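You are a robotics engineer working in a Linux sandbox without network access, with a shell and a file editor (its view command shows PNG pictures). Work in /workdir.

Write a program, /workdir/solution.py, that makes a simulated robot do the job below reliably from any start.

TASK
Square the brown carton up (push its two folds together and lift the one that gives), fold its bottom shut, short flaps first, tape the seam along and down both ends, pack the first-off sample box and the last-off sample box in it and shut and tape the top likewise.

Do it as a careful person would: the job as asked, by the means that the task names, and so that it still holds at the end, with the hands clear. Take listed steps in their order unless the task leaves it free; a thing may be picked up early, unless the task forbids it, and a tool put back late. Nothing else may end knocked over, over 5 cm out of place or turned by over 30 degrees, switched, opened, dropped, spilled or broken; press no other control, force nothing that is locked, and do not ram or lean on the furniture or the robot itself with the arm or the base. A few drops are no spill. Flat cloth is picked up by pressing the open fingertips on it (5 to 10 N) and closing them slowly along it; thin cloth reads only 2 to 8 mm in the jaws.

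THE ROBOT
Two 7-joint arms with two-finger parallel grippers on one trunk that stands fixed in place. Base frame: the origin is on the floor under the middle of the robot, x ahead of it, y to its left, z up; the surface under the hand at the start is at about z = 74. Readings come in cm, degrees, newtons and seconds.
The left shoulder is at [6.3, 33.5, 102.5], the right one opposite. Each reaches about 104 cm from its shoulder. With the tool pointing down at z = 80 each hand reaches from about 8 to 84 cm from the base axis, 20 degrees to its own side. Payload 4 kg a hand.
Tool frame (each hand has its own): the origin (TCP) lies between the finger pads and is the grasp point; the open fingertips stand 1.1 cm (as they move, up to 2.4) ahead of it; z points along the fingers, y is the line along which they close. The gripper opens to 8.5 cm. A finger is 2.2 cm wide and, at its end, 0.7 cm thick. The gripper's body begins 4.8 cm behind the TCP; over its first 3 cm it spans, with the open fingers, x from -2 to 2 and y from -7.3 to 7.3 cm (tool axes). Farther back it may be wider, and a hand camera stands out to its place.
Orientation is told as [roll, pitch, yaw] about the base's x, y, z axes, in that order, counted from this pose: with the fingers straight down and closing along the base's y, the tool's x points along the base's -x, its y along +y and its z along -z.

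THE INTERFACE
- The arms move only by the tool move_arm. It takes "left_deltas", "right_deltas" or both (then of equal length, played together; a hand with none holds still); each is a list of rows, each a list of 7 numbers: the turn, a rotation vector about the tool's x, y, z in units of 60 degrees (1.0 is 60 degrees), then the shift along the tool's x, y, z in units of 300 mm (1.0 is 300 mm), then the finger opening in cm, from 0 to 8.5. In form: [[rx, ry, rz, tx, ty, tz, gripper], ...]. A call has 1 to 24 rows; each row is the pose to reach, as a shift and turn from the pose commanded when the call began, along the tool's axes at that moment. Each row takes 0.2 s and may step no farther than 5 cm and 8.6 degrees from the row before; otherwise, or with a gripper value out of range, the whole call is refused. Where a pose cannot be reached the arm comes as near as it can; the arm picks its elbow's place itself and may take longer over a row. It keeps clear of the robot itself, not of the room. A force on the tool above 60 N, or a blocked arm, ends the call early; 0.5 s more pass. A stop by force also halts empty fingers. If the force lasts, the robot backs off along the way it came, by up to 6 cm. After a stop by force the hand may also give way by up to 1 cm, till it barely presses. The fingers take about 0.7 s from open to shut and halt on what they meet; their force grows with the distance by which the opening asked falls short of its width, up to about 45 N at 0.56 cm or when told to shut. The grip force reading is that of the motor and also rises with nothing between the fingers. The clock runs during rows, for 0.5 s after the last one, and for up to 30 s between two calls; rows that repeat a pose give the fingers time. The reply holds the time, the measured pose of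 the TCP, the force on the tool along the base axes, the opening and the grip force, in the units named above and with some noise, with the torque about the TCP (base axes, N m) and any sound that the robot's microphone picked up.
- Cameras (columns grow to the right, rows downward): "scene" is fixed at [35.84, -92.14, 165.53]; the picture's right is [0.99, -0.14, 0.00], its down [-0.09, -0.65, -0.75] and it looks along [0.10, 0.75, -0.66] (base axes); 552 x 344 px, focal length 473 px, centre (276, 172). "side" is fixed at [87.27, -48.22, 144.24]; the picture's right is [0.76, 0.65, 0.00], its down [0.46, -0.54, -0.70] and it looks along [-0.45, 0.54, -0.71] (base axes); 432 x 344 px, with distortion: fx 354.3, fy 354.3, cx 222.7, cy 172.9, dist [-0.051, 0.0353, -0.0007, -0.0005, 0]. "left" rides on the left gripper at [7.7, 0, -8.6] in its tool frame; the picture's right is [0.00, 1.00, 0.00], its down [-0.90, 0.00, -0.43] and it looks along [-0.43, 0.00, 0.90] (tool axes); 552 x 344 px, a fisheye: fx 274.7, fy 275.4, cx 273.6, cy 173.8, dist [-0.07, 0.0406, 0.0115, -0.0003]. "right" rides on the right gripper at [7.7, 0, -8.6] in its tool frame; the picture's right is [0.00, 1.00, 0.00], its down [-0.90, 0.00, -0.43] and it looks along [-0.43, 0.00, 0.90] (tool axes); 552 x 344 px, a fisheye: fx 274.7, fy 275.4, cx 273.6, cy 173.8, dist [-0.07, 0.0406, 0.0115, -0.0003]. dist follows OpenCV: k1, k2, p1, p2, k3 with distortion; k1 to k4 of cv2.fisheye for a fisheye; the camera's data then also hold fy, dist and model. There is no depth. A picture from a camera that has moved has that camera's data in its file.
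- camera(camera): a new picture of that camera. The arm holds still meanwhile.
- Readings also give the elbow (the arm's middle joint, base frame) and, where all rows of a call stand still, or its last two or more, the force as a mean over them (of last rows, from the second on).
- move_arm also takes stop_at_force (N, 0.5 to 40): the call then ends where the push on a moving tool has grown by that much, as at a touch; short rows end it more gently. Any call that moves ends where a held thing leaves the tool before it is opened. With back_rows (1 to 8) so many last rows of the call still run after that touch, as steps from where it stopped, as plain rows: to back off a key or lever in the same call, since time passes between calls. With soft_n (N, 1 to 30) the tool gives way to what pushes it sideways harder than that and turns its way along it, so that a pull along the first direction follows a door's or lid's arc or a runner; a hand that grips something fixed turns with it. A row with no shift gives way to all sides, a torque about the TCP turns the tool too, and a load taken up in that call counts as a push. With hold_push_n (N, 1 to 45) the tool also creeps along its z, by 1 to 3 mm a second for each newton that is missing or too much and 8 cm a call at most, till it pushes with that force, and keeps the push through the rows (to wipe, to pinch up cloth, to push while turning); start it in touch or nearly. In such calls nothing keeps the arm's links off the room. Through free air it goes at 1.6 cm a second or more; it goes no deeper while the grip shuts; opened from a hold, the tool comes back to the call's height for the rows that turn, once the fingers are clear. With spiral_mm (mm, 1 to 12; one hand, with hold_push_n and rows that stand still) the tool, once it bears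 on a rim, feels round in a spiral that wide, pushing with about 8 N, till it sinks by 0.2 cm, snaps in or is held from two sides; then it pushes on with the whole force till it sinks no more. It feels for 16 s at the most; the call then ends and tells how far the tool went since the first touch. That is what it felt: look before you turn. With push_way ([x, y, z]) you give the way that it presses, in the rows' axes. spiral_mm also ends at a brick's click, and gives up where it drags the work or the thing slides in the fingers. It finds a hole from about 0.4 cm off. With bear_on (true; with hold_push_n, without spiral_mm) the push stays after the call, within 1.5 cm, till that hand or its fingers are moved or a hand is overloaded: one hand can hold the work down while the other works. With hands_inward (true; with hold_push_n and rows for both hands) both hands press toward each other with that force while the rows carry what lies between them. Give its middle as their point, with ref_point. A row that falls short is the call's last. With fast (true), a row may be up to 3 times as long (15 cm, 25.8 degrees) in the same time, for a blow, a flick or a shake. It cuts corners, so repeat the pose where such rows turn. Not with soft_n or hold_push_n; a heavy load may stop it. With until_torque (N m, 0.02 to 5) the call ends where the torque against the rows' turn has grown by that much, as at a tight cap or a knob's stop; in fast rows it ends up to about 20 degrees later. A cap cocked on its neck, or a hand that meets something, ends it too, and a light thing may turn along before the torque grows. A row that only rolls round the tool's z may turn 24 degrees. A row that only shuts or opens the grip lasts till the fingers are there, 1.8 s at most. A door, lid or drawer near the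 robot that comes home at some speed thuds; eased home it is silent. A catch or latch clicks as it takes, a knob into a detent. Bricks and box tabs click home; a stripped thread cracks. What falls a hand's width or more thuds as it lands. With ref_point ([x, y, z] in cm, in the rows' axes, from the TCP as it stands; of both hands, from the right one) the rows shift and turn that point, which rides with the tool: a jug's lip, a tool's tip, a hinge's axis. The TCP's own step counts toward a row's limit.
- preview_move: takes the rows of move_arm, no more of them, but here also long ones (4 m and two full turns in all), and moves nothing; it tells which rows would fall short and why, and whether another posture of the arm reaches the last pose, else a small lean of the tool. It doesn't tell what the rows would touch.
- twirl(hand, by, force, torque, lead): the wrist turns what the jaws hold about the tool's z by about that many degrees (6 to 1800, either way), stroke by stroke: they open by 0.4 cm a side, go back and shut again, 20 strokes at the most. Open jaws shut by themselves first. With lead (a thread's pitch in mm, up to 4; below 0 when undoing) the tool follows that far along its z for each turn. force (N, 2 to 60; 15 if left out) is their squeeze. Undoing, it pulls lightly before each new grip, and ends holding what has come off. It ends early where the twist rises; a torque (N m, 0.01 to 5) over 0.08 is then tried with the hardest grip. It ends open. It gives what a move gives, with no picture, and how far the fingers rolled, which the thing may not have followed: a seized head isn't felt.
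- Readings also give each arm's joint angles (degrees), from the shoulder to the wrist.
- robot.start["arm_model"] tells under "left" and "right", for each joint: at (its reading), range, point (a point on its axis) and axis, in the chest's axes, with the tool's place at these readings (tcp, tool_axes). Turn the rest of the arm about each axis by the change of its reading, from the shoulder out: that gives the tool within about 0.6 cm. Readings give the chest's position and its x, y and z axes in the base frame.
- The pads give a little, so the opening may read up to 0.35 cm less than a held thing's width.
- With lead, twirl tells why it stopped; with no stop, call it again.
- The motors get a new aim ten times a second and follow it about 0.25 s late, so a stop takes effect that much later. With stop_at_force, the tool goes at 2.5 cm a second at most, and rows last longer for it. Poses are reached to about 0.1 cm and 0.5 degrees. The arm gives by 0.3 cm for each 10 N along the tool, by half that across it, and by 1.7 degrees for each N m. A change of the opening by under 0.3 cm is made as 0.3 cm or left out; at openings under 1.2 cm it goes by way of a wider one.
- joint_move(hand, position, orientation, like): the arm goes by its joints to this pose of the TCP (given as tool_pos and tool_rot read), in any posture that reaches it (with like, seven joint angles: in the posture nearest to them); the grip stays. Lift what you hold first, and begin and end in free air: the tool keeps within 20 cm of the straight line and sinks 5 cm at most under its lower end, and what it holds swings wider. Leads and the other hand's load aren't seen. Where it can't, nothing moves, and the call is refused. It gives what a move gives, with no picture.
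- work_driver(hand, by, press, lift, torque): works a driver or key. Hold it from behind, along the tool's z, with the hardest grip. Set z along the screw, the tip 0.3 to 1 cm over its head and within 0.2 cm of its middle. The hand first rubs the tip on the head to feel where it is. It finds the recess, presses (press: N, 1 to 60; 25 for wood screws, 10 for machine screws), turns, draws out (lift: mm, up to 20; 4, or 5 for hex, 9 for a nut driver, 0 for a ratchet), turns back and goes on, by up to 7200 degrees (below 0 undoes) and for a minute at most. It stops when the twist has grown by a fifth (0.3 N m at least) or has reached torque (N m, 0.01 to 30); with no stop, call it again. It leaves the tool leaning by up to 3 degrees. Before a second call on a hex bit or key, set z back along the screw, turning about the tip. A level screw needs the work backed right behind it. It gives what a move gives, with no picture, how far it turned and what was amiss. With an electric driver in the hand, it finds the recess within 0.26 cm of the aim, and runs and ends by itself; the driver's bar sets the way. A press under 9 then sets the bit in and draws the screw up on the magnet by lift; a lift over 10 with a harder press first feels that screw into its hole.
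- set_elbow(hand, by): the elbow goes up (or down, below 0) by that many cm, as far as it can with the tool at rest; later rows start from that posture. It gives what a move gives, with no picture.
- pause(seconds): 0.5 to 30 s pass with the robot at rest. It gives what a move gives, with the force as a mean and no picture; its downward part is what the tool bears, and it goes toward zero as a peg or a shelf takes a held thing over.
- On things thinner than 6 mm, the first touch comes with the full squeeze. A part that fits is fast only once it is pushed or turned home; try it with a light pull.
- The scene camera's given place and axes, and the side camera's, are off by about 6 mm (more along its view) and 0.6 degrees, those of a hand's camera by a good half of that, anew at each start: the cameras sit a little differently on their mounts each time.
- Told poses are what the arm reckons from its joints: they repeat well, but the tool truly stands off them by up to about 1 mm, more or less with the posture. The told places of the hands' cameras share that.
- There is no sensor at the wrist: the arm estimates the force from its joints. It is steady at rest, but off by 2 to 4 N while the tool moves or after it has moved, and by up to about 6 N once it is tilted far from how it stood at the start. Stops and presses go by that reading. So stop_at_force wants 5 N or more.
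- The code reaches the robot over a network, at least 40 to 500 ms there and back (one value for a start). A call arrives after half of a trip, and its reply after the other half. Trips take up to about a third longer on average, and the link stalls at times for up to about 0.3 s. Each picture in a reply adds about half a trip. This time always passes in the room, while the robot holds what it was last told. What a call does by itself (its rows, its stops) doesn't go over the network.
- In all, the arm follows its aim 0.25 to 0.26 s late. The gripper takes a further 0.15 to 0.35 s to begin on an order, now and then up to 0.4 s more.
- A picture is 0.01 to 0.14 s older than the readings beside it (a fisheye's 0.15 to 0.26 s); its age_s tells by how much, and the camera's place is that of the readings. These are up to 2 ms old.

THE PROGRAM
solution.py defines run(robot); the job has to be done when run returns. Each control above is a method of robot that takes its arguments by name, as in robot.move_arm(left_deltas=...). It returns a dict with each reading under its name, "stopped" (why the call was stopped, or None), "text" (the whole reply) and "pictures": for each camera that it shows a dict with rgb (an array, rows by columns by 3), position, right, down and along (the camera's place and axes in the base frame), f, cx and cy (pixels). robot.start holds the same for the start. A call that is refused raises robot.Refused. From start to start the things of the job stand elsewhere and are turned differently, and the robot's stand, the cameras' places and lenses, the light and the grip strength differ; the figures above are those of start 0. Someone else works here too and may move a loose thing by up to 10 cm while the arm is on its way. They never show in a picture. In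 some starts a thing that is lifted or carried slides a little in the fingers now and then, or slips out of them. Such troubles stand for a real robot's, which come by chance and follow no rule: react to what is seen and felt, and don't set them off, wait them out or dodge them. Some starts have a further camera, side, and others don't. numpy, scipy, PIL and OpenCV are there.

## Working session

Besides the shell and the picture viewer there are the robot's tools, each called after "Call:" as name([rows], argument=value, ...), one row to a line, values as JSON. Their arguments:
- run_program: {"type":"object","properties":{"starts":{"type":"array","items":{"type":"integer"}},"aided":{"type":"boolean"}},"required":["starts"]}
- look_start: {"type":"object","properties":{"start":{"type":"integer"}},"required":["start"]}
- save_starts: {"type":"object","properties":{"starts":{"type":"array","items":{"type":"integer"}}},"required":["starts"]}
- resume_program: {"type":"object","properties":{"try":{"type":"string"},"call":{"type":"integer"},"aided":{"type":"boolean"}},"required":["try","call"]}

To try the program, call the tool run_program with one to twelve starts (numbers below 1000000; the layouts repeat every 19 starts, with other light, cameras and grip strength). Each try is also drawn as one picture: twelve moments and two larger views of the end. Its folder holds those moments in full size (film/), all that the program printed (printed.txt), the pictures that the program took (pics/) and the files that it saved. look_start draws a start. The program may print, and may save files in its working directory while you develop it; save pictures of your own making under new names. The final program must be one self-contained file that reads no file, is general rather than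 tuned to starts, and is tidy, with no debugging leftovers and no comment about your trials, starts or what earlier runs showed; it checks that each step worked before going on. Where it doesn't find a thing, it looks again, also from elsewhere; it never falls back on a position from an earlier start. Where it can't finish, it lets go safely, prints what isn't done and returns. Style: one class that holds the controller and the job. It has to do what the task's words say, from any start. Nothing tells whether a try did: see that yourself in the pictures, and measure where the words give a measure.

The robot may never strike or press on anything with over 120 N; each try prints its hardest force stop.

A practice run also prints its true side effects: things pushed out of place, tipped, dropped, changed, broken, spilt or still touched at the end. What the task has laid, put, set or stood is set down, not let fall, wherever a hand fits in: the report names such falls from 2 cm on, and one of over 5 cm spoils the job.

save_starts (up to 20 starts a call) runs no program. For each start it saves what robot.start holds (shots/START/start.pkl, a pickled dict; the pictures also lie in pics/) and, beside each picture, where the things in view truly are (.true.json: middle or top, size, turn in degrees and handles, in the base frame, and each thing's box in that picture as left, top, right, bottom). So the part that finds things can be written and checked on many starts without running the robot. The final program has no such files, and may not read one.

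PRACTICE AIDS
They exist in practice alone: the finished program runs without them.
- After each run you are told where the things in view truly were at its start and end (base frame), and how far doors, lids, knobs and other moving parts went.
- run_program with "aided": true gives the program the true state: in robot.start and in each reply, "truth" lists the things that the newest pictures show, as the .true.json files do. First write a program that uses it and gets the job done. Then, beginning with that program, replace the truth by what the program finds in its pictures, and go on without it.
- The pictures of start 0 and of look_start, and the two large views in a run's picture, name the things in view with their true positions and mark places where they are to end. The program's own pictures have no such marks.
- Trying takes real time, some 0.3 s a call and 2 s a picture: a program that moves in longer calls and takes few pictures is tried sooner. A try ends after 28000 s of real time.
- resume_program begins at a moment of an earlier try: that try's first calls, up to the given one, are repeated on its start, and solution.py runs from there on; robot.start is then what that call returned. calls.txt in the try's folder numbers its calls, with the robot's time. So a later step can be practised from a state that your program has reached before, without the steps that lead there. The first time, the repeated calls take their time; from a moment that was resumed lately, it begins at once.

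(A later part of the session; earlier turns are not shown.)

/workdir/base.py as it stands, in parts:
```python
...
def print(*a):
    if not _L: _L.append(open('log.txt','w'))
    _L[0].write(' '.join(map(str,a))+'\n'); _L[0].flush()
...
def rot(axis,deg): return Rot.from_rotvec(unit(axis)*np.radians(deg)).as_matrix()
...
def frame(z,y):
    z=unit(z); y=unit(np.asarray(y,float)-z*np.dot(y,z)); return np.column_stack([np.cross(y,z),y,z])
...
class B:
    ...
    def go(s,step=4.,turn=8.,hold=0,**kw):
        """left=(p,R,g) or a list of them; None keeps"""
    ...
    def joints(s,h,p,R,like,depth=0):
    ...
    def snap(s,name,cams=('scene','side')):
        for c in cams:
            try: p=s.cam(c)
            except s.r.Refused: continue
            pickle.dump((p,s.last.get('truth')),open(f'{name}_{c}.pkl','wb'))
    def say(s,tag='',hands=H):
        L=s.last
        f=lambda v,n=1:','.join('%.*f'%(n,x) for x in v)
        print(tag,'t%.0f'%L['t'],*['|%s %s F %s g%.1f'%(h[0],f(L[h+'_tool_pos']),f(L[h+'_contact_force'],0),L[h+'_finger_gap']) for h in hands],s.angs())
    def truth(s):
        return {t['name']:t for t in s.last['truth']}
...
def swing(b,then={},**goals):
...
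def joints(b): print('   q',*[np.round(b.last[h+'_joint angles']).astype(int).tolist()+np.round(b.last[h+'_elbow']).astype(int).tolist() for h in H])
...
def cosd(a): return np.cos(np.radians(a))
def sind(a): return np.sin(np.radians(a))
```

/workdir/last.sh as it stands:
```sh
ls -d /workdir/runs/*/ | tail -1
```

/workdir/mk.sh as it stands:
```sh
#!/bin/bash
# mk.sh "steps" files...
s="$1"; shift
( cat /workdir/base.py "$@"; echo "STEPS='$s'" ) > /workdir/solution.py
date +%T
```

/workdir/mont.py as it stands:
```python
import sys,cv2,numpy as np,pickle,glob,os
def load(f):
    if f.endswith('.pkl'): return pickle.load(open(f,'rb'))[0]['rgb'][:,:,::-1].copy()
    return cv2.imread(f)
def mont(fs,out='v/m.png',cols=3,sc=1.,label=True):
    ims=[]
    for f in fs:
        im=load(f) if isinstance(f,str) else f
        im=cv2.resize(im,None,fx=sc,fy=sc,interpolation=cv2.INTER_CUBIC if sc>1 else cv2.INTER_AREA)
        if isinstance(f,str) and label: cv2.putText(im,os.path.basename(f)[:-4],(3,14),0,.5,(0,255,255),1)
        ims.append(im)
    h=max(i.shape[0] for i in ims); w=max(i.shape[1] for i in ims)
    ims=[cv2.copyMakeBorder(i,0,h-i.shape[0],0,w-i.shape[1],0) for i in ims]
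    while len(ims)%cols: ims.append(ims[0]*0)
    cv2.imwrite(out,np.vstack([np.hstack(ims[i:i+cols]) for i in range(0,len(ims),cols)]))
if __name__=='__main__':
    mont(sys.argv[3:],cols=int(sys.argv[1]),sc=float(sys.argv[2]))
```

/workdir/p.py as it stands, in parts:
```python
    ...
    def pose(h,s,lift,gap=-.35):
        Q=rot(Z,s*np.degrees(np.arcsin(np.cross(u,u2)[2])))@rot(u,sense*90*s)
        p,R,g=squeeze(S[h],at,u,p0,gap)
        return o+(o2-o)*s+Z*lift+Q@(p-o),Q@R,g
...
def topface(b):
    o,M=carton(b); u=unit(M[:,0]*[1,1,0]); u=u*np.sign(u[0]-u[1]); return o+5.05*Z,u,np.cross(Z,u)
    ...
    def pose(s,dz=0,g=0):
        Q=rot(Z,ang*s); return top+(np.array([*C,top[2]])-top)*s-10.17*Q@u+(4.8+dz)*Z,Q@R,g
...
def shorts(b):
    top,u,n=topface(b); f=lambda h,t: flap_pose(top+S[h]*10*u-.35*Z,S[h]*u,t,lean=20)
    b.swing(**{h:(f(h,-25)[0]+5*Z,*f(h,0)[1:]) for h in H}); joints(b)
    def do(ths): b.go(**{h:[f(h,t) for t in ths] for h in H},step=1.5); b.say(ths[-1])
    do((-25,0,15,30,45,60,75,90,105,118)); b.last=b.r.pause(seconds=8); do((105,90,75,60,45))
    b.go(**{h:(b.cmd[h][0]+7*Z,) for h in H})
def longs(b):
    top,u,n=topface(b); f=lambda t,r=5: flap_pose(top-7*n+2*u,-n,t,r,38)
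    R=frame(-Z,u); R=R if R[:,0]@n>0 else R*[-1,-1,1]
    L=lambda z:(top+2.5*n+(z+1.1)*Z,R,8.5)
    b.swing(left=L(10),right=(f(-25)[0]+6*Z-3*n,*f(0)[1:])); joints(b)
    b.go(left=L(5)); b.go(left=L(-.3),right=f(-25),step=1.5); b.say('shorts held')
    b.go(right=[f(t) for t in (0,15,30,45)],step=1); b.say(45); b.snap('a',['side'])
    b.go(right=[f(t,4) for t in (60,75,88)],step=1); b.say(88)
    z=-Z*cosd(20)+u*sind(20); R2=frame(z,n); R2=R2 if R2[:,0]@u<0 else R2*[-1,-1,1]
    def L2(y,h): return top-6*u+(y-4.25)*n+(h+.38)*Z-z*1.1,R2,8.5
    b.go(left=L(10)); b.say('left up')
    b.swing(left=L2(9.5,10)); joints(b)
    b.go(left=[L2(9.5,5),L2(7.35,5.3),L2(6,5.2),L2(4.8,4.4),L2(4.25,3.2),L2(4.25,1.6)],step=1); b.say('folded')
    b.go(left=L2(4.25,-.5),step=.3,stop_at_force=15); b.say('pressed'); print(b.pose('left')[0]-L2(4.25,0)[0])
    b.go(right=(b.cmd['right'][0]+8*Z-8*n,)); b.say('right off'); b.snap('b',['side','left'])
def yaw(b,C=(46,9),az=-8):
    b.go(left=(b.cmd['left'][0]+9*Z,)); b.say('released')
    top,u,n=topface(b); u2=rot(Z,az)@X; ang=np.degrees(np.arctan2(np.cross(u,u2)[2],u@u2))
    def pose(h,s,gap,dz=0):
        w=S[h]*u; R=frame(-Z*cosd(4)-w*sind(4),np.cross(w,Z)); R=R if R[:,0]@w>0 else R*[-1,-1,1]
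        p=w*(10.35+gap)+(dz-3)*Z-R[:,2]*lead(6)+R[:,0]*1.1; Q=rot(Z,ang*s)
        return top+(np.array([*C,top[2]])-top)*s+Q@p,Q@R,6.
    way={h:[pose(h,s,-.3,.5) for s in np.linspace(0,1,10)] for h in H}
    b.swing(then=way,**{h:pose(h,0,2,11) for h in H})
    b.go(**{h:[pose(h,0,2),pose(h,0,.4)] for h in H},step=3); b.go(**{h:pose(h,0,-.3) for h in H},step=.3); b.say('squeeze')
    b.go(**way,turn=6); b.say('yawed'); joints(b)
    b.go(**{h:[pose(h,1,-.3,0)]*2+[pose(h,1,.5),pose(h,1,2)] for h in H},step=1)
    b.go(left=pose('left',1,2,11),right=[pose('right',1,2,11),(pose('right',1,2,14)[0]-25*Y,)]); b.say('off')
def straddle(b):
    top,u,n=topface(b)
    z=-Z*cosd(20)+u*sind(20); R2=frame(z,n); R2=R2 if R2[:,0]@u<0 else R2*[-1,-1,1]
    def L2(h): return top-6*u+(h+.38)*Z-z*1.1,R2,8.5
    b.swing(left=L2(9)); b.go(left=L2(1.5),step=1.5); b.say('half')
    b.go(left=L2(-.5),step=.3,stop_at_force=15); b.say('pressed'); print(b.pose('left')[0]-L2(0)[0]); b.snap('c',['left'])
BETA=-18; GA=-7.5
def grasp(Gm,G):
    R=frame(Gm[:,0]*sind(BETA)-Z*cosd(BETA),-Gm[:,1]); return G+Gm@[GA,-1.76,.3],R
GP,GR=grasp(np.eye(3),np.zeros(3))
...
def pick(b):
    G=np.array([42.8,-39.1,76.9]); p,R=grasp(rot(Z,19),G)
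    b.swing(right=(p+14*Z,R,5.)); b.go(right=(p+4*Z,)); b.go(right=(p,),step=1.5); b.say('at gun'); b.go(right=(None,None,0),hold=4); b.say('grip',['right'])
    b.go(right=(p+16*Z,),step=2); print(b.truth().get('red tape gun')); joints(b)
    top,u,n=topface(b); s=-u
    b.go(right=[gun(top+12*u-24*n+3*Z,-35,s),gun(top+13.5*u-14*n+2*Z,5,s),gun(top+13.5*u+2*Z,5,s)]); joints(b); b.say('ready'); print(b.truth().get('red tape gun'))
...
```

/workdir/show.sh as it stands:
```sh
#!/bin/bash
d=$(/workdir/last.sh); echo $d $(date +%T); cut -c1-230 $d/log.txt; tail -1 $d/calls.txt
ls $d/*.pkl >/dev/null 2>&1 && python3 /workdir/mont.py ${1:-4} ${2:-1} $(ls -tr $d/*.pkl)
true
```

View /workdir/v/m.png

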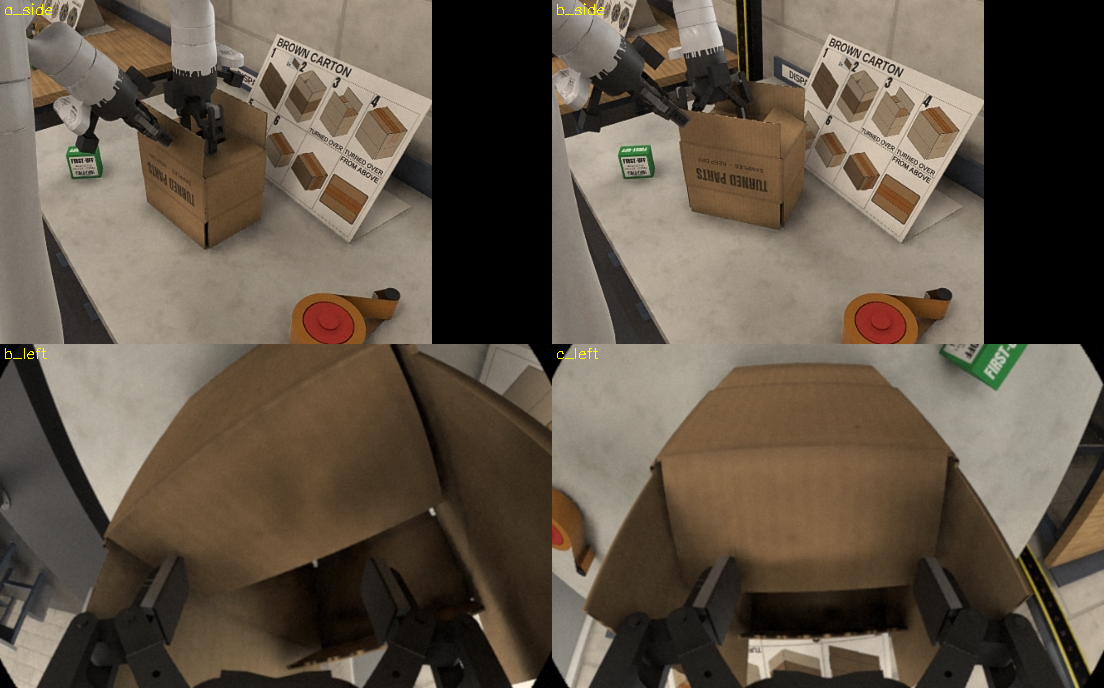

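```bash
cd /workdir
python3 - <<'EOF'
s=open('p.py').read()
a=s.index('def longs'); z=s.index('def yaw')
s=s[:a]+'''def longs(b):
    top,u,n=topface(b)
    Rp=frame(-u*sind(62)-Z*cosd(62),n); Rp=Rp if Rp[2,0]>0 else Rp*[-1,-1,1]
    def f(t,g=0,back=0):
        Q=rot(np.cross(Z,n),t); return top-7*n+Q@(-.17*n+9.6*u+5*Z-back*Rp[:,2]),Q@Rp,g
    R=frame(-Z,u); R=R if R[:,0]@n>0 else R*[-1,-1,1]
    L=lambda z:(top+2.8*n+(z+1.1)*Z,R,8.5)
    b.swing(left=L(10),right=(f(0,3,6)[0]+4*Z,Rp,3.)); joints(b)
    b.go(left=L(5),right=f(0,3,5)); b.go(left=L(-.7),step=1.5); b.say('shorts held')
    b.go(right=f(0,3),step=1.5); b.go(right=f(0),hold=3); b.say('pinched')
    b.go(right=[f(t) for t in (10,20)],turn=5); b.say(20)
    b.go(right=[f(t) for t in (30,40,50)],turn=5); b.say(50); b.snap('a',['side'])
    assert b.truth()['brown carton front bottom flap']['now']>30
    z=-Z*cosd(20)+u*sind(20); R2=frame(z,n); R2=R2 if R2[:,0]@u<0 else R2*[-1,-1,1]
    def L2(y,h): return top-5*u+(y-4.25)*n+(h+.38)*Z-z*1.1,R2,8.5
    b.go(left=L(10)); b.say('left up')
    b.swing(left=L2(9.5,10)); joints(b)
    b.go(left=[L2(9.5,5),L2(7.35,5.3),L2(6,5.2),L2(4.8,4.4),L2(4.25,3.2),L2(4.25,2.4)],step=1); b.say('folded')
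    b.go(right=f(50,1.5),hold=2); b.go(right=[f(50,1.5,5),(f(50,1.5,8)[0]+5*Z,)],step=2); b.say('right off')
    b.go(left=L2(4.25,1),step=1); b.say('1')
    b.go(left=L2(4.25,-.6),step=.3,hold=2); b.say('pressed'); print(b.pose('left')[0]-L2(4.25,0)[0]); b.snap('b',['side','left'])
    b.last=b.r.pause(seconds=25)
'''+s[z:]
s=s.replace("b.last=b.r.pause(seconds=8); do((105,90,75,60,45))","b.last=b.r.pause(seconds=30); do((105,90,75,60,45))")
s=s.replace("def yaw(b,C=(46,9),az=-8):","def yaw(b,C=(45,7),az=-12):").replace("b.go(left=pose('left',1,2,11),right=[pose('right',1,2,11),(pose('right',1,2,14)[0]-25*Y,)])","b.go(left=pose('left',1,2,11),right=[(pose('right',1,2,2)[0]-14*Y,),(pose('right',1,2,14)[0]-30*Y-8*X,)])")
s=s.replace("b.swing(then=way,**{h:pose(h,0,2,11) for h in H})","b.swing(then=way,**{h:pose(h,0,2,11) for h in H})")
s=s.replace("BETA=-18; GA=-7.5","BETA=-15; GA=-4.2").replace("[GA,-1.76,.3]","[GA,-1.76,0]").replace("right=(p+14*Z,R,5.)","right=(p+14*Z,R,4.2)")
s=s.replace("b.go(left=L2(-.5),step=.3,stop_at_force=15)","b.go(left=L2(-.6),step=.3)")
open('p.py','w').write(s)
EOF
./mk.sh "shorts longs yaw straddle pick" p.py
```

```text
06:48:29
```

Call:
resume_program(try="runs/018_start3", call=21, aided=true)

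```text
start 3: the program ran to its end; ended at 207 s after 41 calls; force stops 0; side effects: sample carton left bottom is still touched; sample tape gun is still touched; sample carton back bottom is still touched; sample carton front bottom is still touched; picture: runs/021_start3/film.png
truly, at the start (base frame, cm): brown carton middle [43.5, 1.8, 74.2], turned -79.0 degrees; first-off sample box middle [33.0, 26.8, 77.4], turned 150.0 degrees; brown carton inside top [39.1, 0.9, 81.3], turned -79.0 degrees; last-off sample box middle [54.5, 23.0, 77.4], turned 91.0 degrees; brown carton back wall middle [46.2, -11.9, 75.1], turned to 178.0 degrees (shut 90.0, open 0.0); brown carton back bottom flap middle [37.8, -13.6, 75.1], turned to 0.0 degrees (shut 90.0, open 0.0); brown carton right wall middle [46.8, -14.9, 74.4], turned to 2.0 degrees (shut 90.0, open 0.0); brown carton back top flap middle [54.7, -10.2, 75.1], turned to 0.0 degrees (shut 90.0, open 0.0); brown carton right bottom flap middle [38.7, -16.5, 74.4], turned to -0.0 degrees (shut 90.0, open 0.0); brown carton right top flap middle [54.9, -13.2, 74.4], turned to -0.0 degrees (shut 90.0, open 0.0); brown carton left wall middle [42.9, 4.8, 74.8], turned to 2.0 degrees (shut 90.0, open 0.0); brown carton front bottom flap middle [35.0, 0.1, 74.2], turned to 0.0 degrees (shut 90.0, open 0.0); brown carton left bottom flap middle [34.8, 3.1, 74.8], turned to 0.0 degrees (shut 90.0, open 0.0); brown carton front top flap middle [51.9, 3.5, 74.2], turned to 0.0 degrees (shut 90.0, open 0.0); brown carton left top flap middle [51.0, 6.4, 74.8], turned to 0.0 degrees (shut 90.0, open 0.0); leaflet middle [75.4, -3.9, 87.3], turned -91.0 degrees
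truly, at the end (base frame, cm): brown carton middle [44.5, 3.5, 87.4], turned -11.0 degrees; first-off sample box middle [33.0, 26.8, 77.4], turned 150.0 degrees; brown carton inside top [45.9, 11.1, 90.9], turned -11.0 degrees; last-off sample box middle [54.5, 23.0, 77.4], turned 91.0 degrees; brown carton left bottom flap middle [39.4, 12.3, 91.1], turned to 90.0 degrees (shut 90.0, open 0.0); brown carton front bottom flap middle [45.1, 6.9, 94.6], turned to 45.6 degrees (shut 90.0, open 0.0); brown carton left wall middle [35.8, 12.4, 86.5], turned to 89.7 degrees (shut 90.0, open 0.0); red tape gun middle [66.1, 10.3, 106.8], turned 83.0 degrees; brown carton back bottom flap middle [46.8, 15.4, 92.9], turned to 58.5 degrees (shut 90.0, open 0.0); brown carton right bottom flap middle [52.4, 9.9, 91.3], turned to 87.6 degrees (shut 90.0, open 0.0); brown carton back wall middle [47.2, 17.5, 85.6], turned to 90.3 degrees (shut 90.0, open 0.0); brown carton left top flap middle [35.6, 11.4, 78.3], turned to -0.1 degrees (shut 90.0, open 0.0); brown carton front top flap middle [44.3, 2.5, 78.8], turned to 1.0 degrees (shut 90.0, open 0.0); brown carton right wall middle [55.8, 8.6, 86.5], turned to 89.7 degrees (shut 90.0, open 0.0); brown carton back top flap middle [46.8, 15.5, 77.3], turned to 16.0 degrees (shut 90.0, open 0.0); brown carton right top flap middle [55.6, 7.6, 78.3], turned to 0.0 degrees (shut 90.0, open 0.0)
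truly, parts that move: brown carton back wall turns from 90 (shut) to 0 (open) degrees: 178 at the start, 90.3 to 178 on the way, 90.3 at the end; brown carton back bottom flap turns from 90 (shut) to 0 (open) degrees: 0 at the start, -0.2 to 58.5 on the way, 58.5 at the end; brown carton right wall turns from 90 (shut) to 0 (open) degrees: 2 at the start, 2 to 89.7 on the way, 89.7 at the end; brown carton back top flap turns from 90 (shut) to 0 (open) degrees: 0 at the start, -4.7 to 16 on the way, 16 at the end; brown carton right bottom flap turns from 90 (shut) to 0 (open) degrees: -0 at the start, -0 to 110.9 on the way, 87.6 at the end; brown carton right top flap turns from 90 (shut) to 0 (open) degrees: -0 at the start, -0 to -0 on the way, 0 at the end; brown carton left wall turns from 90 (shut) to 0 (open) degrees: 2 at the start, 2 to 89.7 on the way, 89.7 at the end; brown carton front bottom flap turns from 90 (shut) to 0 (open) degrees: 0 at the start, -0.2 to 85.6 on the way, 45.6 at the end
```

```bash
cd /workdir && ./show.sh 2
```

```text
/workdir/runs/021_start3/ 06:52:27
== shorts
   carton [45.   0.  86.1] u [-0.01 -1.   -0.  ] v [-0.  0. -1.] e 0.33 n11
   q [15, 15, 4, 98, -23, 65, -91, 17, 31, 143] [18, 15, 8, 99, -24, 65, -92, 16, -30, 143]
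118 t70 |l 45.1,5.6,91.8 F 0,0,3 g0.0 |r 44.9,-5.5,91.9 F 2,2,4 g0.0 |C 37.8,0.3,86.1 y-90.0 t90 W87.2 B 112,111,-0,-0 T 0,-0,1,-0
45 t102 |l 45.1,9.0,96.2 F -0,1,-1 g0.0 |r 44.8,-8.9,96.2 F 1,2,-3 g0.0 |C 37.7,0.4,86.1 y-90.0 t90 W87.2 B 67,66,-0,-0 T 0,-0,1,-0
== longs
   carton [44.9 -0.  86.1] u [-0.02 -1.   -0.  ] v [-0.  0. -1.] e 0.36 n11
   q [32, 32, -11, 67, 6, 81, -41, 25, 22, 138] [-24, 18, -9, 125, -60, 74, 142, 18, -39, 143]
shorts held t111 |l 47.7,-0.1,91.7 F 0,1,2 g8.5 |r 37.4,-13.8,98.6 F 2,2,-2 g3.0 |C 37.7,0.3,86.1 y-90.0 t90 W87.2 B 94,94,-0,-0 T 0,-0,2,-0
pinched t114 |l 47.6,-0.1,91.7 F 0,1,2 g8.5 |r 37.5,-9.4,96.2 F 2,1,-2 g0.4 |C 37.6,0.4,86.1 y-91.0 t90 W87.3 B 94,94,0,-0 T 0,-0,2,-0
20 t116 |l 47.6,-0.1,91.7 F 1,0,2 g8.5 |r 39.2,-9.5,96.0 F -3,2,1 g0.4 |C 37.6,0.3,86.2 y-91.0 t90 W87.6 B 94,94,19,-0 T 0,-0,2,-0
50 t117 |l 47.7,-0.1,91.7 F -0,2,3 g8.5 |r 41.4,-9.5,94.6 F -0,1,0 g0.4 |C 37.7,0.3,86.3 y-91.0 t91 W87.7 B 95,94,49,-0 T 0,-0,2,-0
left up t119 |l 47.6,-0.0,102.3 F -1,1,-1 g8.5 |r 41.4,-9.5,94.6 F 1,1,1 g0.4 |C 37.8,0.3,86.3 y-91.0 t91 W87.7 B 88,85,49,-0 T 0,-0,2,-0
   q [24, 24, 4, 82, -23, 68, -101, 22, 27, 141] [-10, 47, -7, 104, -56, 83, 98, 36, -39, 131]
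folded t126 |l 45.5,5.4,96.1 F 4,1,15 g8.6 |r 41.2,-9.6,94.5 F -3,-0,1 g0.4 |C 37.2,0.0,86.2 y-89.0 t90 W88.6 B 88,86,51,26 T 0,-0,1,-1
right off t129 |l 45.2,5.3,95.7 F 2,-0,12 g8.6 |r 44.1,-16.7,102.0 F -0,2,-3 g1.5 |C 36.6,-0.1,86.1 y-89.0 t90 W88.6 B 88,86,56,23 T 0,-0,6,-4
1 t130 |l 45.4,5.3,94.5 F 4,1,15 g8.6 |r 44.1,-16.7,102.0 F -1,3,-3 g1.5 |C 36.1,-0.1,86.1 y-89.0 t90 W88.5 B 89,88,70,22 T 0,-0,10,-5
pressed t132 |l 45.4,5.4,93.2 F -0,2,17 g8.6 |r 44.1,-16.7,102.0 F -1,3,-3 g1.5 |C 35.7,-0.1,86.1 y-88.0 t90 W88.0 B 90,89,86,18 T 0,-0,9,-2
[0.39488597 0.01664502 0.58923304]
== yaw
released t160 |l 44.9,5.4,101.0 F 0,1,1 g8.5 |r 44.1,-16.7,102.0 F -1,2,-3 g1.5 |C 35.8,-0.1,86.1 y-86.0 t90 W87.5 B 88,86,50,10 T 0,-0,1,-1
   carton [43.   0.1 86.1] u [ 0.05 -1.   -0.  ] v [-0.  0. -1.] e 0.33 n11
   swing left margin 4 [  93.   29.   71.  118.  -34.   52. -171.]
squeeze t168 |l 42.3,11.7,89.9 F -2,7,1 g6.1 |r 43.7,-11.5,90.0 F 1,-6,-1 g6.0 |C 35.8,-0.3,86.1 y-86.0 t90 W88.3 B 88,85,46,10 T 0,-0,1,-1
yawed t172 |l 33.7,9.4,90.3 F -5,2,-0 g6.0 |r 56.3,4.5,90.5 F 6,-1,-0 g6.0 |C 43.5,-0.1,86.5 y-11.0 t90 W88.9 B 87,85,46,10 T 0,-0,1,-1
   q [90, 26, 66, 119, -30, 50, -176, 7, 14, 140] [38, 52, 7, 50, -9, 80, -44, 33, -13, 128]
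off t177 |l 31.7,9.9,100.9 F 0,1,-1 g6.0 |r 50.3,-25.8,103.9 F 0,1,-1 g6.0 |C 43.5,0.0,86.1 y-11.0 t90 W88.7 B 87,85,46,10 T 0,-0,1,-1
== straddle
   carton [45.   7.  86.1] u [ 0.98 -0.19 -0.  ] v [-0. -0. -1.] e 0.30 n11
half t189 |l 38.8,8.2,94.5 F -3,0,12 g8.5 |r 50.3,-25.9,103.9 F 2,1,2 g6.0 |C 44.1,2.1,86.6 y-11.0 t93 W89.3 B 87,86,46,34 T 0,-0,1,13
pressed t191 |l 38.8,8.1,92.6 F -4,-1,16 g8.5 |r 50.3,-25.9,103.9 F 2,1,2 g6.0 |C 44.4,3.5,87.4 y-11.0 t97 W89.6 B 90,88,46,58 T 0,-0,1,16
[ 0.03377126 -0.09727198 -0.02077275]
== pick
at gun t196 |l 38.8,8.1,92.6 F -4,-1,15 g8.5 |r 39.4,-42.0,76.9 F -1,2,-0 g4.2 |C 44.5,3.5,87.4 y-11.0 t97 W89.7 B 90,88,46,58 T -0,-0,1,16
grip t199 |r 39.5,-42.0,77.0 F -1,1,2 g2.2 |C 44.5,3.5,87.4 y-11.0 t97 W89.7 B 90,88,46,58 T -0,-0,1,16
{'name': 'red tape gun', 'centre': [43.2, -38.9, 89.3], 'size': [30.7, 12.5, 5.8], 'yaw': 20.0, 'tilt': 47, 'foot_top_z': [76.1, 102.5], 'handles': [[37.7, -42.7, 96.1]]}
   q [78, 15, 39, 122, 3, 30, 148, 9, 22, 143] [-3, 22, 9, 104, 4, 67, 28, 22, -34, 141]
   carton [45.8 10.5 86.5] u [ 0.98 -0.19  0.  ] v [-0.02 -0.12 -0.99] e 0.30 n11
   q [78, 15, 39, 122, 3, 30, 148, 9, 22, 143] [1, 54, -18, 89, -110, 77, -35, 40, -33, 127]
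ready t207 |l 38.8,8.1,92.6 F -3,-2,15 g8.5 |r 64.0,7.0,111.5 F 1,-1,-10 g2.2 |C 44.5,3.5,87.4 y-11.0 t97 W89.7 B 90,88,46,58 T -0,0,1,16
{'name': 'red tape gun', 'centre': [66.1, 10.3, 106.8], 'size': [30.7, 12.5, 5.8], 'yaw': 83.0, 'tilt': 136, 'foot_top_z': [93.7, 119.8], 'handles': [[63.5, 3.8, 113.3]]}
62 207.2 s move_arm
```

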